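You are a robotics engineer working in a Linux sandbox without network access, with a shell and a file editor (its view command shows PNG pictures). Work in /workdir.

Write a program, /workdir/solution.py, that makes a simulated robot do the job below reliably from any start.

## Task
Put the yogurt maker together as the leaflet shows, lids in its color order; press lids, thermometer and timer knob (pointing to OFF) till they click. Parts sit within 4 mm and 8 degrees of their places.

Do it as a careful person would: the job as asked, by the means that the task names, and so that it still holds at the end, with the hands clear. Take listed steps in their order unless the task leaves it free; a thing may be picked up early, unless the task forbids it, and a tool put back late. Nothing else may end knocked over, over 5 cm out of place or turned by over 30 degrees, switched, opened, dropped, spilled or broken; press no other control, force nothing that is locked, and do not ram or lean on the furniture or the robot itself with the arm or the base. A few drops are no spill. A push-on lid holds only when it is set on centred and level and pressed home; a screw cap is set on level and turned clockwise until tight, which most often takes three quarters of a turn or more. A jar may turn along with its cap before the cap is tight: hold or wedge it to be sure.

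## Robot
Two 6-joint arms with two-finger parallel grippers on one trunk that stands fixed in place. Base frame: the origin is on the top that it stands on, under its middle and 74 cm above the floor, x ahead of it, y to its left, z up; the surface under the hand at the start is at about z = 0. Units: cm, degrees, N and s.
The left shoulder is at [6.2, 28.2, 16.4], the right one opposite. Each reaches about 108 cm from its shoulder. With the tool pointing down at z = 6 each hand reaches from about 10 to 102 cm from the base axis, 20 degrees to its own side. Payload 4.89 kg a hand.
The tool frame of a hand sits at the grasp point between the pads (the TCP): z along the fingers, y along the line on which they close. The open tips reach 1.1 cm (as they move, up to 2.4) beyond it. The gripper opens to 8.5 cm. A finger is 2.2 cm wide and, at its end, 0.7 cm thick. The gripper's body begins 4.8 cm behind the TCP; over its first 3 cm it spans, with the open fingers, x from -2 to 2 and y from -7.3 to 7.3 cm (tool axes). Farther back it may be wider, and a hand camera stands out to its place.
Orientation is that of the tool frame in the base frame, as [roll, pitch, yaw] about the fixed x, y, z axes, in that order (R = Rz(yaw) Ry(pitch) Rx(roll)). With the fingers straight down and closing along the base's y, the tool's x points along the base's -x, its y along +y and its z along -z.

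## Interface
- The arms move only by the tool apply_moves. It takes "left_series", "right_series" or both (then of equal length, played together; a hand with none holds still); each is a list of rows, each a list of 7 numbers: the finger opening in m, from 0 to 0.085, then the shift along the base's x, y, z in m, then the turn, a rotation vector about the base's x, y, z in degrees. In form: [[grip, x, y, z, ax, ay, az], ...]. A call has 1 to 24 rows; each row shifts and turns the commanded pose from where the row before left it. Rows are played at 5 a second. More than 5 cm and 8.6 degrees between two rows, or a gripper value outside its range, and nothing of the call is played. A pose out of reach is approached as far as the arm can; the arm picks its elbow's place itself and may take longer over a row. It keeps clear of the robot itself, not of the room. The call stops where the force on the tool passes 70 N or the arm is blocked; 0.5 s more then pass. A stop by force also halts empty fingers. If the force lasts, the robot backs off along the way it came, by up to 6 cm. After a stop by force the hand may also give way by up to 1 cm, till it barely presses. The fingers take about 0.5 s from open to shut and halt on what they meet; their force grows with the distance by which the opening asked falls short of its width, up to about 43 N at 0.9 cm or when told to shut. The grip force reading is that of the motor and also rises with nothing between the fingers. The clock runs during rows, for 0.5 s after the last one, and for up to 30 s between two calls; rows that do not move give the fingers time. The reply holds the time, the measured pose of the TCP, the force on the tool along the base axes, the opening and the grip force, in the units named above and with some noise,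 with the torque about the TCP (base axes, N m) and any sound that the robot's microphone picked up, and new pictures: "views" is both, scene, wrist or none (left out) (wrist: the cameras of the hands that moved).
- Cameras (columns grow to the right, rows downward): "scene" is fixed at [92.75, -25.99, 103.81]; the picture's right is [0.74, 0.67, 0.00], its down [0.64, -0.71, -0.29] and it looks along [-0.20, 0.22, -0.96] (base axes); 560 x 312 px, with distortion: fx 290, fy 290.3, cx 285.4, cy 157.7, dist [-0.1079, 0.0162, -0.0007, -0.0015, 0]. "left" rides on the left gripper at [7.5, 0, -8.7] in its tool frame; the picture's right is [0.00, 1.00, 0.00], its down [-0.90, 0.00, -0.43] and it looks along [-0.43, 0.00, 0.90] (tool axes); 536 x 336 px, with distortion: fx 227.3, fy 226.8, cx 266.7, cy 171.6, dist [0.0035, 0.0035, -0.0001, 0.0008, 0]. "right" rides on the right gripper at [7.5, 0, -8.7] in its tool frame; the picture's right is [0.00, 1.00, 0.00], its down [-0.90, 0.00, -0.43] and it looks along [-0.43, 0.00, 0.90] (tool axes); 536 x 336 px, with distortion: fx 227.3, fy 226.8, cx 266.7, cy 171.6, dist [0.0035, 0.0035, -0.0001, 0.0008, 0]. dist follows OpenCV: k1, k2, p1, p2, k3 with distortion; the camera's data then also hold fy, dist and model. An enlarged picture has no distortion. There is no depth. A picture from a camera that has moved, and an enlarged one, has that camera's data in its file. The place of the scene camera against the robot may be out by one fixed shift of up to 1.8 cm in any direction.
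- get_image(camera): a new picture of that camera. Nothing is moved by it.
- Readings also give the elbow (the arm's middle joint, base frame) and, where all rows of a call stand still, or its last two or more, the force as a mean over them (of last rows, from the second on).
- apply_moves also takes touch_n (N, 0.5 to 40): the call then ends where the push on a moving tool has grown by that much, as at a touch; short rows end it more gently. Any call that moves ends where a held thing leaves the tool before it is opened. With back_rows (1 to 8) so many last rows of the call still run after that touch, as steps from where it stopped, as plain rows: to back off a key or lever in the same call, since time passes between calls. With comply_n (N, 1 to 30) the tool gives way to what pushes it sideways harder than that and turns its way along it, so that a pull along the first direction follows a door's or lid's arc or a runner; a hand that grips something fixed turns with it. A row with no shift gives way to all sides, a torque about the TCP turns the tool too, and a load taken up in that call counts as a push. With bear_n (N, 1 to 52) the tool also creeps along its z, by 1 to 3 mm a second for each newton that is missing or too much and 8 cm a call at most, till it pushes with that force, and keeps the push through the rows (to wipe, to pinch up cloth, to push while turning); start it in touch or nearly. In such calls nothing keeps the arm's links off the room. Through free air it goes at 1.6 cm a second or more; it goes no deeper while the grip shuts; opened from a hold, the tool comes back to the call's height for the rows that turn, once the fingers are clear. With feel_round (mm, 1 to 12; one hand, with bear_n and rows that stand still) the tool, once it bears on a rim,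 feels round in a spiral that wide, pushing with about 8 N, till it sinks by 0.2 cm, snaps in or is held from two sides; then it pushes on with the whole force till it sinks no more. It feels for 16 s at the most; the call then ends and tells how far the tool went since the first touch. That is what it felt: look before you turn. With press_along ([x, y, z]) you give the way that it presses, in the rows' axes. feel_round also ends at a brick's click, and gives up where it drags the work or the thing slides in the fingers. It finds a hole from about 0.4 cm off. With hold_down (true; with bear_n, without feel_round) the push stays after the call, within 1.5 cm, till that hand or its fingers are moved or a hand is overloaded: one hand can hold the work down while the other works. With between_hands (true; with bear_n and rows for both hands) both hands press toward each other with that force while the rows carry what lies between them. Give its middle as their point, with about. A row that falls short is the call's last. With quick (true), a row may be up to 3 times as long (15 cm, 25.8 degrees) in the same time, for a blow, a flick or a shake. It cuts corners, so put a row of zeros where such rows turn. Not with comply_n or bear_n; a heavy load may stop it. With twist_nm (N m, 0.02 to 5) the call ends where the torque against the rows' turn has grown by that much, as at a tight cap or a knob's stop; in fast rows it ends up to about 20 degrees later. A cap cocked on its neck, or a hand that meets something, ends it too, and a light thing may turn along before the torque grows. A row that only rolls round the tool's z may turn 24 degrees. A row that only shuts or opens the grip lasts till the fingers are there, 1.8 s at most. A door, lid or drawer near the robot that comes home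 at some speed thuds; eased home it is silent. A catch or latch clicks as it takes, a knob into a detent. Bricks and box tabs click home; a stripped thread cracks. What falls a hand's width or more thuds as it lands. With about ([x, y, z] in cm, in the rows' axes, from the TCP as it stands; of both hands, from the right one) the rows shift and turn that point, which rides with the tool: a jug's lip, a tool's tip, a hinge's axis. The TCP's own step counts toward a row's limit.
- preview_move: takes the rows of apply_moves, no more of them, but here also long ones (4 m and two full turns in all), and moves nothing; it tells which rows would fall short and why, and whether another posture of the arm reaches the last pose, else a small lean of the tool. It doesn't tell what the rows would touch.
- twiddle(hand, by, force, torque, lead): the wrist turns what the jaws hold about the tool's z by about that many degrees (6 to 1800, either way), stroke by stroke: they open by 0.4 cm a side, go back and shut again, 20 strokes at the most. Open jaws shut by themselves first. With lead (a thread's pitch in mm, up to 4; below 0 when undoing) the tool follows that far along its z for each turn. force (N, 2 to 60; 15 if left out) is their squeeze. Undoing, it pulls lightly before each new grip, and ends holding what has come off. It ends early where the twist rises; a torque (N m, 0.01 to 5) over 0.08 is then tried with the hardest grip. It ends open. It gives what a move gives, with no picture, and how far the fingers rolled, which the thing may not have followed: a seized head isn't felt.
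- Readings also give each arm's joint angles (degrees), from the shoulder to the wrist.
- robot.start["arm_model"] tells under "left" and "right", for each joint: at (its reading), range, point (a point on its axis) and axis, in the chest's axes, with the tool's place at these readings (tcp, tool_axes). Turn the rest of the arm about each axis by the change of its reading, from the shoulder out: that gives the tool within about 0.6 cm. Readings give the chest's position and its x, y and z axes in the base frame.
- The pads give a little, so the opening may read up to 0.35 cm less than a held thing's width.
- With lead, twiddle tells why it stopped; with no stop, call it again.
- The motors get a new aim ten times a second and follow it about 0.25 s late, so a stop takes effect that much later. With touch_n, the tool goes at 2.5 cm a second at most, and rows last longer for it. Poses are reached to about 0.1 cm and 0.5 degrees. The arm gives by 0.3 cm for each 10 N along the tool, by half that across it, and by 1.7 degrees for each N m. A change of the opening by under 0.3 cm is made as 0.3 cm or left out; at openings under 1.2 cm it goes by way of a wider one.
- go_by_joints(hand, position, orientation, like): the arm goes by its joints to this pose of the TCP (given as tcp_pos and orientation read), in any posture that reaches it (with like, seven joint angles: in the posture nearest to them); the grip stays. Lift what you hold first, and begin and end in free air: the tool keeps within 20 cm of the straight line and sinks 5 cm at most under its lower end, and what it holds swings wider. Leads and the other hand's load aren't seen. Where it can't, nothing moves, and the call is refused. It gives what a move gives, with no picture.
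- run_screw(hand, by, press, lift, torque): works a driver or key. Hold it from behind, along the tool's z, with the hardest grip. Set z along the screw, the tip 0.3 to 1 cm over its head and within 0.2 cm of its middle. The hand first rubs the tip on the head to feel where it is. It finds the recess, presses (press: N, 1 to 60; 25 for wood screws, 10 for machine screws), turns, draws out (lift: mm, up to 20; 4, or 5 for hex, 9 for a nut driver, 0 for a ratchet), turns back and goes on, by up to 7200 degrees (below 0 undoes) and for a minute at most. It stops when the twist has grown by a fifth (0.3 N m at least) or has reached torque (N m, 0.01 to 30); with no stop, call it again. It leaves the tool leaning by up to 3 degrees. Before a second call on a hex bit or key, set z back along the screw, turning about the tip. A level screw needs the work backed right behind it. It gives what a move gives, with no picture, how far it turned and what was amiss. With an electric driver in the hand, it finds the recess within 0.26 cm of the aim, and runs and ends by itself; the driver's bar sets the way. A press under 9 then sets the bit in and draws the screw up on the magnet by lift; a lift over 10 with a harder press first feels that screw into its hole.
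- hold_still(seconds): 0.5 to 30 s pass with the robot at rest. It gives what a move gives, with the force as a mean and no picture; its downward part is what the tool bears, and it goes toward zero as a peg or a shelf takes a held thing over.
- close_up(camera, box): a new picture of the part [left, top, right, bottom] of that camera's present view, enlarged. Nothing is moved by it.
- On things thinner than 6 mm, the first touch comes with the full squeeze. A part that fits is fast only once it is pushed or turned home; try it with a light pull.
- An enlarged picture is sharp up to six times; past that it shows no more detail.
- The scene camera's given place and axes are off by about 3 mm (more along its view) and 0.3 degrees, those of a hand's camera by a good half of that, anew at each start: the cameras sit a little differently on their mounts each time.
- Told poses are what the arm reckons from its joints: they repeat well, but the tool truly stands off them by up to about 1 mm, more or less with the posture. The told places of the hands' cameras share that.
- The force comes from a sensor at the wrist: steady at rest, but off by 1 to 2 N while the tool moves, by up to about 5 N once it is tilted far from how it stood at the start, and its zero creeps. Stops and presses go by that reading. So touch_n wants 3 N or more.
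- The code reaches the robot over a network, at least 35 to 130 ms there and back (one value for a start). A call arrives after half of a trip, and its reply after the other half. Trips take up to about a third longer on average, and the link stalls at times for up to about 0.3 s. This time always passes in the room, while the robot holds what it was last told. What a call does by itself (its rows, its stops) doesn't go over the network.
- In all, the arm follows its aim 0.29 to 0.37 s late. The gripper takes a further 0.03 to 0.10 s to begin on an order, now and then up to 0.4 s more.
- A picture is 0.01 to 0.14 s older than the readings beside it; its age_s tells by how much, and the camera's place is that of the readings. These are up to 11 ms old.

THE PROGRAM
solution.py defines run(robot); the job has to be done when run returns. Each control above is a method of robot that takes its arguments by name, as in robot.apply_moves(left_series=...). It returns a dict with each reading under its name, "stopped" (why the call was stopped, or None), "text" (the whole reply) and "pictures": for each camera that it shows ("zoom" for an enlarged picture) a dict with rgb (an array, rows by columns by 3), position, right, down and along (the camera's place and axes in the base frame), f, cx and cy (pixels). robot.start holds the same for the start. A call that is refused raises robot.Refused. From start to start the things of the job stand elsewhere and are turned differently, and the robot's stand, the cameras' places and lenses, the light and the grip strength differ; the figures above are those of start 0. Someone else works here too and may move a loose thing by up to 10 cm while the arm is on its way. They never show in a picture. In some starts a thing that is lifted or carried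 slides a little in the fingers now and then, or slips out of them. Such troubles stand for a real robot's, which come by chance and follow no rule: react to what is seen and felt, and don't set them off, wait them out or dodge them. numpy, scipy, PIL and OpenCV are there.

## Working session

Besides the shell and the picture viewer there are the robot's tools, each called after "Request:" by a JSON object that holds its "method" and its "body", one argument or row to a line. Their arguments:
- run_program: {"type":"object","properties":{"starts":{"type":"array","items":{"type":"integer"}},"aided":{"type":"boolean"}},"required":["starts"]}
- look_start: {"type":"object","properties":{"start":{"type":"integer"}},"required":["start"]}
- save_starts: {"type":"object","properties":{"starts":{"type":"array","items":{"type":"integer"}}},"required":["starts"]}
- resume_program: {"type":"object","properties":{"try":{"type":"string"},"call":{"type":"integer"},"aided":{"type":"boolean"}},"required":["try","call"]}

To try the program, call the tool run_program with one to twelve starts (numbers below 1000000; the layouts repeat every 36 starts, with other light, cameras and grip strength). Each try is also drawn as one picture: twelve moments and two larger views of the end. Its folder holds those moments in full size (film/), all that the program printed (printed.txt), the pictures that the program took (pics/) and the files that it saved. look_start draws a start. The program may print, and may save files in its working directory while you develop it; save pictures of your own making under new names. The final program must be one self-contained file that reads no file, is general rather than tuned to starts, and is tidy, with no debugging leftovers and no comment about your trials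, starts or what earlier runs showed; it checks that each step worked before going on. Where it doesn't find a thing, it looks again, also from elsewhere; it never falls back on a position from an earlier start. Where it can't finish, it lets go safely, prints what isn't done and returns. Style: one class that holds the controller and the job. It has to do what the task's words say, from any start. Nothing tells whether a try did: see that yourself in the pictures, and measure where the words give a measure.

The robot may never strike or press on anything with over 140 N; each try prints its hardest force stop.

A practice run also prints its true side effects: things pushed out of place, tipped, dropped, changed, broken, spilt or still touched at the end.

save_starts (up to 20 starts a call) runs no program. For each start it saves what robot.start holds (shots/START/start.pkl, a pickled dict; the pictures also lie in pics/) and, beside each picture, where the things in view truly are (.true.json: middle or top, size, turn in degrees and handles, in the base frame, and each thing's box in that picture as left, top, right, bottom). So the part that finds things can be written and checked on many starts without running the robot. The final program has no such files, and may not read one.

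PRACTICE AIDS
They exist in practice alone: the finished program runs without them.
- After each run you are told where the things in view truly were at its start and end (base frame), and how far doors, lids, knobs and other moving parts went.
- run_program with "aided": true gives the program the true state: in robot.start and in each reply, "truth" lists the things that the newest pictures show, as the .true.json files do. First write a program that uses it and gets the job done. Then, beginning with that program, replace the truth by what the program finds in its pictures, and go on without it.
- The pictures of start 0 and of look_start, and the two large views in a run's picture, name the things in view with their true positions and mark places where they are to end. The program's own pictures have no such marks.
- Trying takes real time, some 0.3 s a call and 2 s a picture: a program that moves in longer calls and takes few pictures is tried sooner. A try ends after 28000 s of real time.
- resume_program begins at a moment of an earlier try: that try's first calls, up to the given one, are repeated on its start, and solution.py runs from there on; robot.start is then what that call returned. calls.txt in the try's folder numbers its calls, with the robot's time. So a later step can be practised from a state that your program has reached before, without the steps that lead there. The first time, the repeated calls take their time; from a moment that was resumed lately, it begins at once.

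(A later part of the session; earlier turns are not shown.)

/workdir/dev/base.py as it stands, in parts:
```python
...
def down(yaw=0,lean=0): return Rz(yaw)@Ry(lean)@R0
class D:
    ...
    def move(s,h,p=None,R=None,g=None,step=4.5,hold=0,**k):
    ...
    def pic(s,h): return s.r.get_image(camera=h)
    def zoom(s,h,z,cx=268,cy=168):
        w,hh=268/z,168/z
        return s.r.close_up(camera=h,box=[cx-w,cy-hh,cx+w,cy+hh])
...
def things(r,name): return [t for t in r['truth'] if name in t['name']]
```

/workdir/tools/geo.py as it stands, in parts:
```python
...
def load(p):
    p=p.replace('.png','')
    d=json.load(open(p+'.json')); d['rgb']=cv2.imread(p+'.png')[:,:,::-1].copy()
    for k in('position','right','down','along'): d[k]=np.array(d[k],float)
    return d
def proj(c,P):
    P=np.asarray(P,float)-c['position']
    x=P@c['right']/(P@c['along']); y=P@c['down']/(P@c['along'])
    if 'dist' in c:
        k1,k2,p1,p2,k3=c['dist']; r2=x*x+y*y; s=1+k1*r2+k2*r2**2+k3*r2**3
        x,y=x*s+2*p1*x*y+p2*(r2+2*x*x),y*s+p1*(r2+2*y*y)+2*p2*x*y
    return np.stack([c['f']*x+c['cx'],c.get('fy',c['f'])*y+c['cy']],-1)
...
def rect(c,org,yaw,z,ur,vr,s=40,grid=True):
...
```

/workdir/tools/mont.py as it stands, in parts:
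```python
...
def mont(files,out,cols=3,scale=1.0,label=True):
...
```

View /workdir/v/a.png

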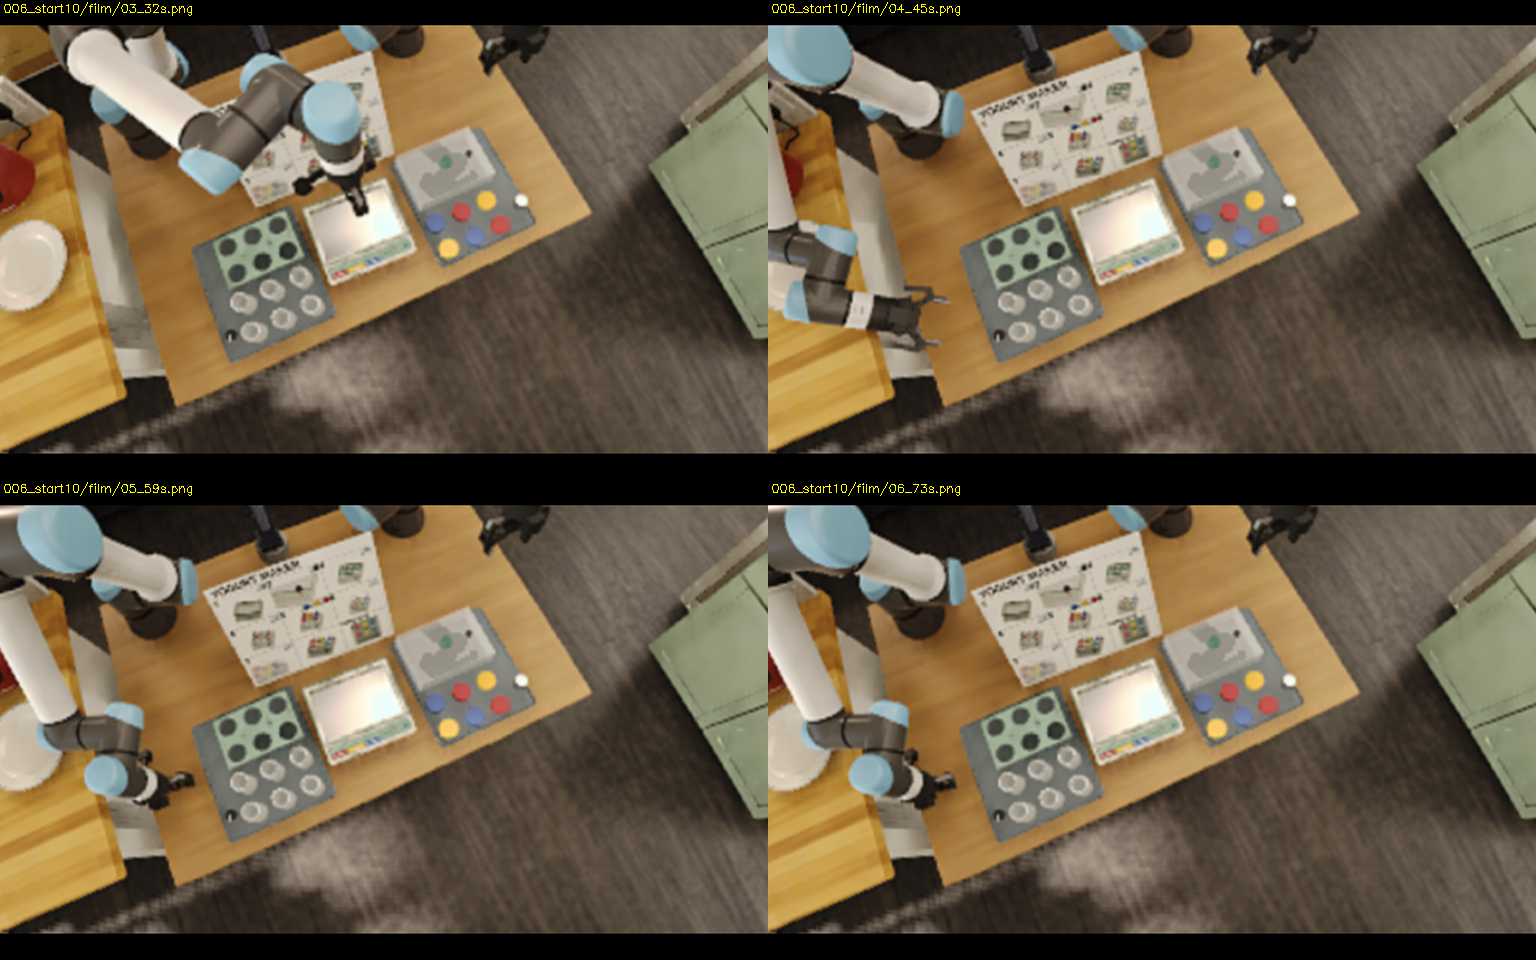

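```bash
cd /workdir; cat > tools/ba.py <<'E'
import sys,glob,pickle; sys.path.insert(0,'tools')
from geo import *
from scipy.optimize import least_squares
from scipy.spatial.transform import Rotation as Rot
def corr(c,x):
    A=np.stack([c['right'],c['down'],c['along']],1)
    d=dict(c); B=A@Rot.from_rotvec(np.radians(x[3:6])).as_matrix()
    d['position']=c['position']+A@x[:3]; d['right'],d['down'],d['along']=B.T
    return d
def rays(c,q):
    if 'dist' in c:
        K=np.array([[c['f'],0,c['cx']],[0,c['fy'],c['cy']],[0,0,1]])
        n=cv2.undistortPoints(q.reshape(-1,1,2).astype(np.float64),K,np.array(c['dist'])).reshape(-1,2)
    else: n=(q-[c['cx'],c['cy']])/c['f']
    r=np.c_[n,np.ones(len(n))]; return r/np.linalg.norm(r,axis=1)[:,None]
def calib(files):
    C=[load(f) for f in files]; sift=cv2.SIFT_create(contrastThreshold=0.02,enable_precise_upscale=True)
    F=[]
    for c in C:
        k,d=sift.detectAndCompute(cv2.cvtColor(c['rgb'],cv2.COLOR_RGB2GRAY),None)
        q=np.array([p.pt for p in k]); ok=np.array([p.size<8 for p in k]); F.append((rays(c,q[ok]),d[ok]))
    M=[]
    def res(x,i,j,a,b):
        ci,cj=corr(C[i],x),corr(C[j],x)
        ra=a@np.stack([ci['right'],ci['down'],ci['along']]); rb=b@np.stack([cj['right'],cj['down'],cj['along']])
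        n=np.cross(ra,rb); s=np.linalg.norm(n,axis=1); t=cj['position']-ci['position']
        e=(n@t)/s; ta=np.einsum('ij,ij->i',np.cross(t,rb),n)/s**2
        return e,ci['position']+ta[:,None]*ra,s,ta
    for i in range(len(C)):
        for j in range(i+1,len(C)):
            if np.linalg.norm(C[i]['position']-C[j]['position'])<3: continue
            m=cv2.BFMatcher().knnMatch(F[i][1],F[j][1],k=2); m=[a for a,b in m if a.distance<0.7*b.distance]
            if len(m)<5: continue
            a=F[i][0][[k.queryIdx for k in m]];b=F[j][0][[k.trainIdx for k in m]]
            e,P,s,ta=res(np.zeros(6),i,j,a,b); ok=(abs(e)<0.8)&(P[:,2]>-1)&(P[:,2]<25)&(s>0.1)&(ta>14)
            if ok.sum()>=4: M.append((i,j,a[ok],b[ok]))
    f=lambda x:np.concatenate([res(x,*m)[0] for m in M]+[x[:3]*0.05])
    r=least_squares(f,np.zeros(6),loss='soft_l1',f_scale=0.05); r=least_squares(f,r.x,loss='cauchy',f_scale=0.04)
    print(len(r.fun),'matches; before',np.median(abs(f(np.zeros(6)))),'after',np.median(abs(r.fun)),r.x.round(3),'sd',(0.04*np.sqrt(np.diag(np.linalg.inv(r.jac.T@r.jac)))).round(3))
    return r.x
if __name__=='__main__':
    R5=sorted(glob.glob('runs/005_start10/pics/*.png'))[3:];R6=sorted(glob.glob('runs/006_start10/pics/*.png'))[3:]
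    n=lambda f:int(f.split('/')[-1][:3])
    right=[f for f in R5 if n(f)<=25]+[f for f in R6 if n(f)<=39]
    left=[f for f in R5 if 25<n(f)<=41]+[f for f in R6 if n(f)>39]
    X={'right':calib(right),'left':calib(left)}
    pickle.dump(X,open('v/cal10.pkl','wb'))
    print([f.split('/')[-1] for f in R6])
E
python3 tools/ba.py
```

```text
1124 matches; before 0.2185541265912309 after 0.03473535578093516 [ 0.142  0.104 -0.104 -0.179  0.052  0.065] sd [0.007 0.016 0.018 0.022 0.013 0.019]
448 matches; before 0.10036624626366275 after 0.02463479336057288 [ 0.145  0.196 -0.391  0.031 -0.164  0.301] sd [0.013 0.041 0.07  0.029 0.038 0.081]
['003_right.png', '006_right.png', '008_right.png', '012_right.png', '015_right.png', '020_right.png', '022_right.png', '026_right.png', '031_zoom.png', '034_zoom.png', '036_zoom.png', '039_zoom.png', '070_left.png', '073_left.png', '075_left.png', '079_left.png', '082_left.png', '087_zoom.png', '090_zoom.png', '093_zoom.png', '095_zoom.png', '097_zoom.png']
```

```bash
cd /workdir; cat > tools/m1.py <<'E'
import sys,pickle; sys.path.insert(0,'tools')
from geo import *; from mont import mont; from ba import corr
X=pickle.load(open('v/cal10.pkl','rb'))
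def L(r,n):
    import glob
    f=glob.glob(f'runs/00{r}_start10/pics/{n:03d}_*.png')[0]
    return corr(load(f),X['right' if n<=(25 if r==5 else 39) else 'left'])
def sweep(name,cs,org,yaw,ur,vr,zs):
    out=[]
    for z in zs:
        ims=[cv2.GaussianBlur(rect(c,org,yaw,z,ur,vr,20,False).astype(np.float32).mean(2),(0,0),1.2) for c in cs]
        ims=[np.hypot(cv2.Sobel(i,-1,1,0),cv2.Sobel(i,-1,0,1)) for i in ims]
        out.append(np.mean([np.corrcoef(a.ravel(),b.ravel())[0,1] for k,a in enumerate(ims) for b in ims[:k]]))
    print(name,'z=%.2f'%zs[np.argmax(out)],'ncc %.2f'%max(out))
if __name__=='__main__':
    sweep('panel',[L(5,4),L(5,8),L(5,11)],(60.9,3.2),87,(3,6),(-9.5,-7.5),np.arange(2,5,.02))
    sweep('rack',[L(5,17),L(5,20),L(5,15)],(53.9,-23.4),90,(-10,4),(2,7),np.arange(2,4,.02))
    sweep('knob',[L(5,25),L(6,31),L(6,36),L(6,39)],(72.3,-39.1),90,(-1,1),(-2,0),np.arange(1.5,3.5,.02))
    sweep('dial',[L(5,36),L(5,38)],(72.3,45.8),90,(-1.3,1.3),(-1.3,1.3),np.arange(5,7,.02))
    sweep('grommet',[L(5,31),L(5,33),L(6,87)],(54.3,39.2),90,(-.6,.6),(-.6,.6),np.arange(5.5,7.5,.02))
    ims=[rect(L(5,4),(60.9,3.2),87,5.7,(8,13),(7.5,12),130),rect(L(5,8),(60.9,3.2),87,5.7,(8,13),(-8,-3.5),130),rect(L(5,11),(60.9,3.2),87,5.7,(8,13),(-8,-3.5),130)]
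    ims+=[rect(L(5,4),(60.9,3.2),87,3.2,(5,10),(-11,-6.5),130),rect(L(5,8),(60.9,3.2),87,3.2,(5,10),(-11,-6.5),130),rect(L(5,11),(60.9,3.2),87,3.2,(5,10),(-11,-6.5),130)]
    mont(ims,'v/a.png',3)
E
python3 tools/m1.py
```

```text
panel z=4.00 ncc 0.94
rack z=2.68 ncc 0.83
knob z=2.12 ncc 0.81
dial z=6.36 ncc 0.36
grommet z=5.82 ncc 0.24
```

View /workdir/v/a.png

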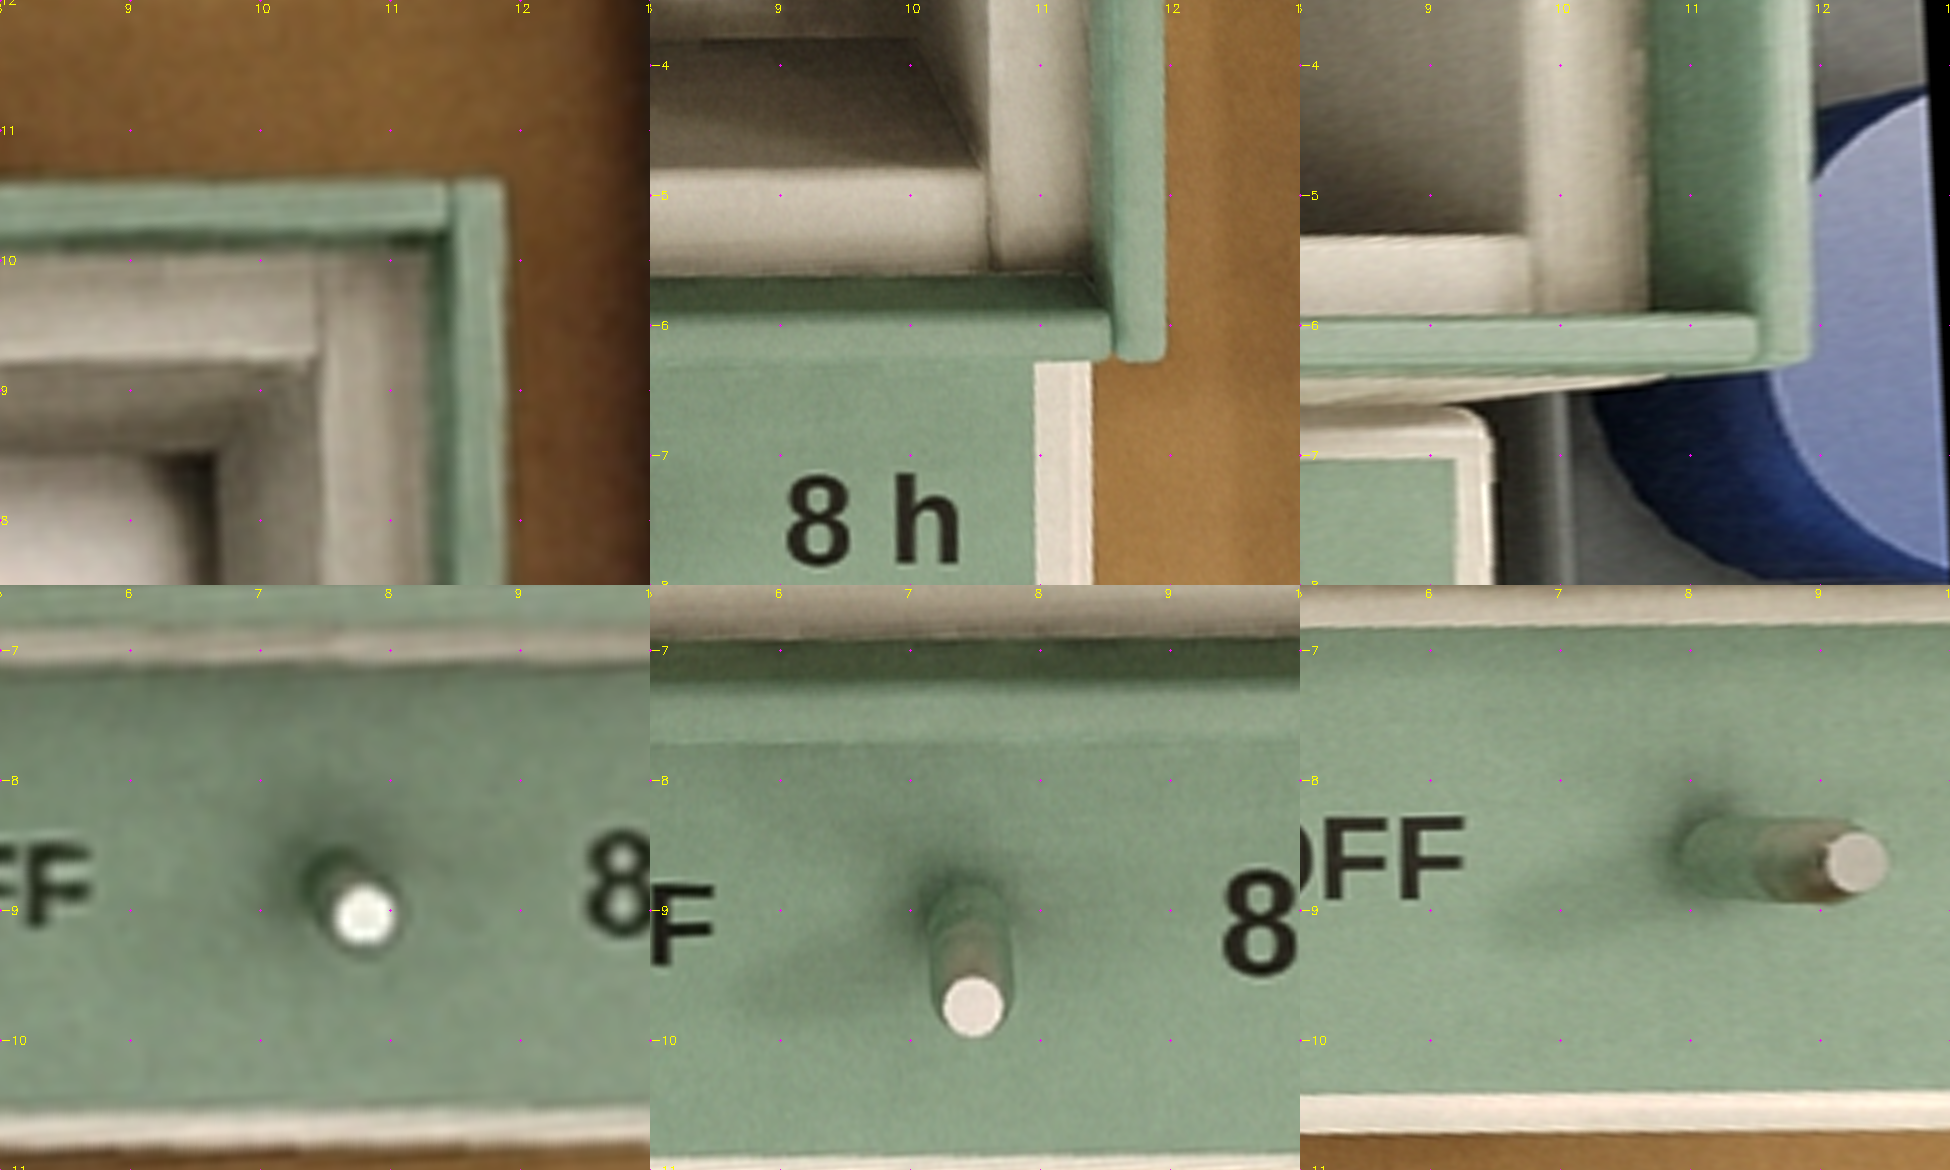

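```bash
cd /workdir; cat >> tools/m1.py <<'E'
def tr(org,yaw,obs):
    a=np.radians(yaw);M=np.array([[np.cos(a),-np.sin(a),0],[np.sin(a),np.cos(a),0],[0,0,1]])
    o=[(c,*proj({k:v for k,v in c.items() if k!='dist'},np.array([*org,0])+M@np.array([u,v,z]))) for c,u,v,z in obs]
    return (M.T@(tri(o)-np.array([*org,0]))).round(2)
E
python3 - <<'E'
import sys; sys.path.insert(0,'tools')
from m1 import *
B=(60.9,3.2)
print('shaft top',tr(B,87,[(L(5,8),7.49,-9.75,3.2),(L(5,11),9.28,-8.63,3.2),(L(5,4),7.81,-9.04,3.2)]))
print('ledge corner',tr(B,87,[(L(5,8),10.6,-4.8,5.7),(L(5,11),9.78,-5.3,5.7)]))
print('rim corner',tr(B,87,[(L(5,8),11.95,-6.27,5.7),(L(5,11),11.93,-6.27,5.7)]))
c=L(5,8)
for z in (0.6,0.8,1.0,1.2,1.4):
    a=np.radians(87);M=np.array([[np.cos(a),-np.sin(a),0],[np.sin(a),np.cos(a),0],[0,0,1]])
    P=np.array([*B,0])+M@np.array([10.05,-3.8,5.7]); print(z,(M.T@(hit(c,*proj(c,P),z)-np.array([*B,0]))).round(2))
a=rect(L(5,4),B,87,4.0,(-12.5,12.5),(-11,-6),72)
ims=[rect(L(6,39),(72.3,-39.1),90,2.1,(-2.5,2.5),(-2.5,2.5),90),rect(L(6,36),(72.3,-39.1),90,2.1,(-2.5,2.5),(-2.5,2.5),90),rect(L(5,25),(74.4,-31.2),90,7.3,(-3,3),(-3,3),75),rect(L(5,22),(66.4,-23.3),90,7.3,(-3,3),(-3,3),75),
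rect(L(6,87),(54.3,39.2),90,6.7,(-1.5,1.5),(-1.5,1.5),150),rect(L(5,33),(54.3,39.2),90,6.7,(-1.5,1.5),(-1.5,1.5),150),rect(L(5,31),(54.3,32),90,8.2,(-3,3),(-3,3),75),rect(L(5,33),(54.3,32),90,8.2,(-3,3),(-3,3),75),
rect(L(5,38),(72.3,45.8),90,5.9,(-2.5,2.5),(-2.5,2.5),90),rect(L(5,36),(72.3,45.8),90,5.9,(-2.5,2.5),(-2.5,2.5),90),rect(L(6,97),(75,39),90,1.75,(-3,3),(-3,3),75),rect(L(5,17),(53.9,-23.4),90,2.7,(5,11),(1.5,7.5),75)]
mont(ims,'v/b.png',4)
cv2.imwrite('v/a.png',np.vstack([a[:,:1800],cv2.imread('v/b.png')[:,:1800]]))
E
```

```text
shaft top [ 7.43 -8.59  4.9 ]
ledge corner [10.78 -5.12  4.98]
rim corner [11.95 -6.27  5.69]
0.6 [11.12 -5.78  0.6 ]
0.8 [11.08 -5.7   0.8 ]
1.0 [11.04 -5.62  1.  ]
1.2 [11.   -5.54  1.2 ]
1.4 [10.96 -5.47  1.4 ]
```

View /workdir/v/a.png

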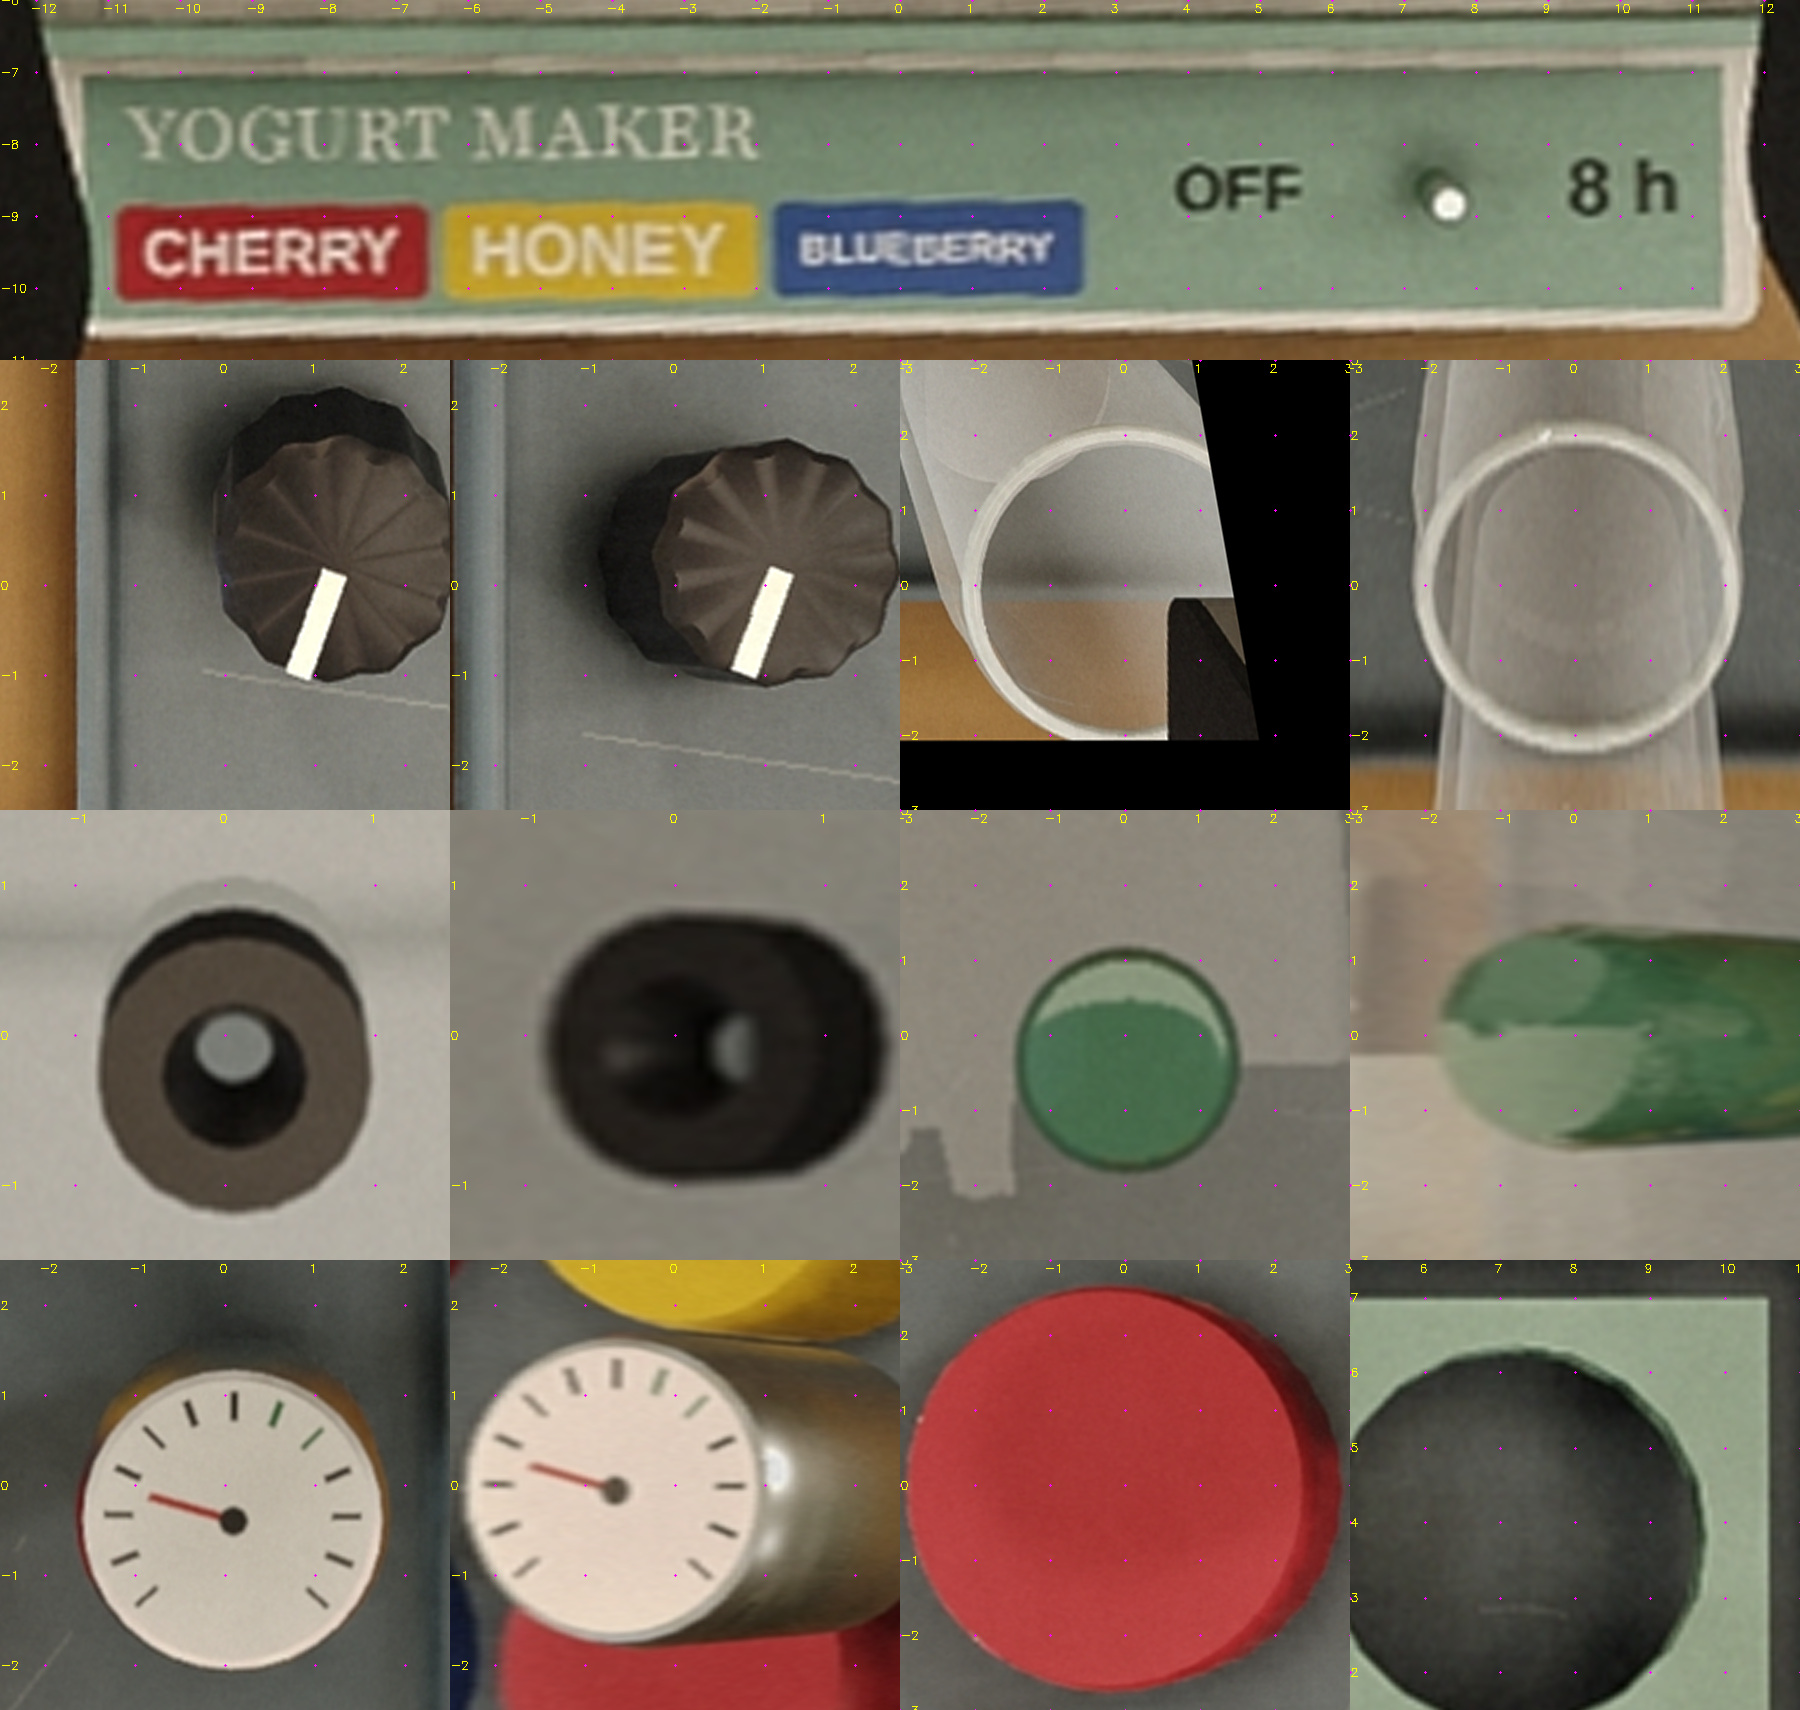

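```bash
cd /workdir
cat > dev/s3.py <<'E'
import pickle
def run(robot):
    d=D(robot); S=robot.start; log=[]
    def snap(h,tag,z=None,cy=168):
        r=d.pic(h) if z is None else d.zoom(h,z,cy=cy)
        p=r['pictures'][h if z is None else 'zoom']
        log.append(dict(tag=tag,hand=h,pic=p,pos=d.last[h+'_tcp_pos'],ori=d.last[h+'_orientation'],gap=d.last[h+'_finger_gap']))
    T=S['truth']
    b=np.array(things(S,'base')[0]['centre']); rk=np.array(things(S,'rack')[0]['centre']); cv=np.array(things(S,'cover')[0]['centre'])
    jars=[np.array(t['centre']) for t in T if t['name']=='yogurt jar']; lids=[np.array(t['centre']) for t in things(S,'lid')]
    d.move('left',[52,30,36],down(0)); d.move('right',[52,-30,36],down(0)); snap('right','survey'); snap('left','survey')
    h='right'
    for yaw in (0,110,0,-110):
        d.move(h,[b[0],b[1],21],down(yaw),hold=1)
        if yaw or log[-1]['tag']!='cal': snap(h,'cal')
    d.move(h,[rk[0]+8,rk[1]-2,34],down(0),hold=1); snap(h,'tray')
    d.move(h,[rk[0],rk[1],22],down(0),hold=1); snap(h,'rack')
    d.move(h,[*jars[2][:2],17],down(0),hold=1); snap(h,'jar',2,150)
    d.move(h,[jars[0][0]-2.4,jars[0][1]-6.7,14],down(60),hold=1); snap(h,'knob',2,150)
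    d.move(h,[52,-30,36],down(0))
    h='left'
    for yaw in (0,110,0,-110):
        d.move(h,[b[0],b[1],21],down(yaw),hold=1)
        if yaw or log[-1]['tag']!='cal' or log[-1]['hand']!=h: snap(h,'cal')
    d.move(h,[b[0]-4,b[1]+8,28],down(-160),hold=1); snap(h,'leaflet'); 
    d.move(h,[cv[0]+8,cv[1],34],down(-80)); d.move(h,R=down(0),hold=1); snap(h,'tray')
    d.move(h,[cv[0],cv[1],22],down(0),hold=1); snap(h,'cover')
    d.move(h,[*lids[0][:2],13],down(0),hold=1); snap(h,'lid',2,150)
    th=things(d.pic(h),'thermo') or things(S,'thermo'); T2=d.r.get_image(camera='scene')['truth']; th=np.array(th[0]['centre'])
    for yaw in (0,-110,0,110):
        d.move(h,[*th[:2],16],down(yaw),hold=1)
        if yaw or log[-1]['tag']!='thermo': snap(h,'thermo',2.2,150)
    pickle.dump(dict(log=log,truth=T,truth2=T2),open('data.pkl','wb'))
E
cat dev/base.py dev/s3.py > solution.py
```

```text
(no output)
```

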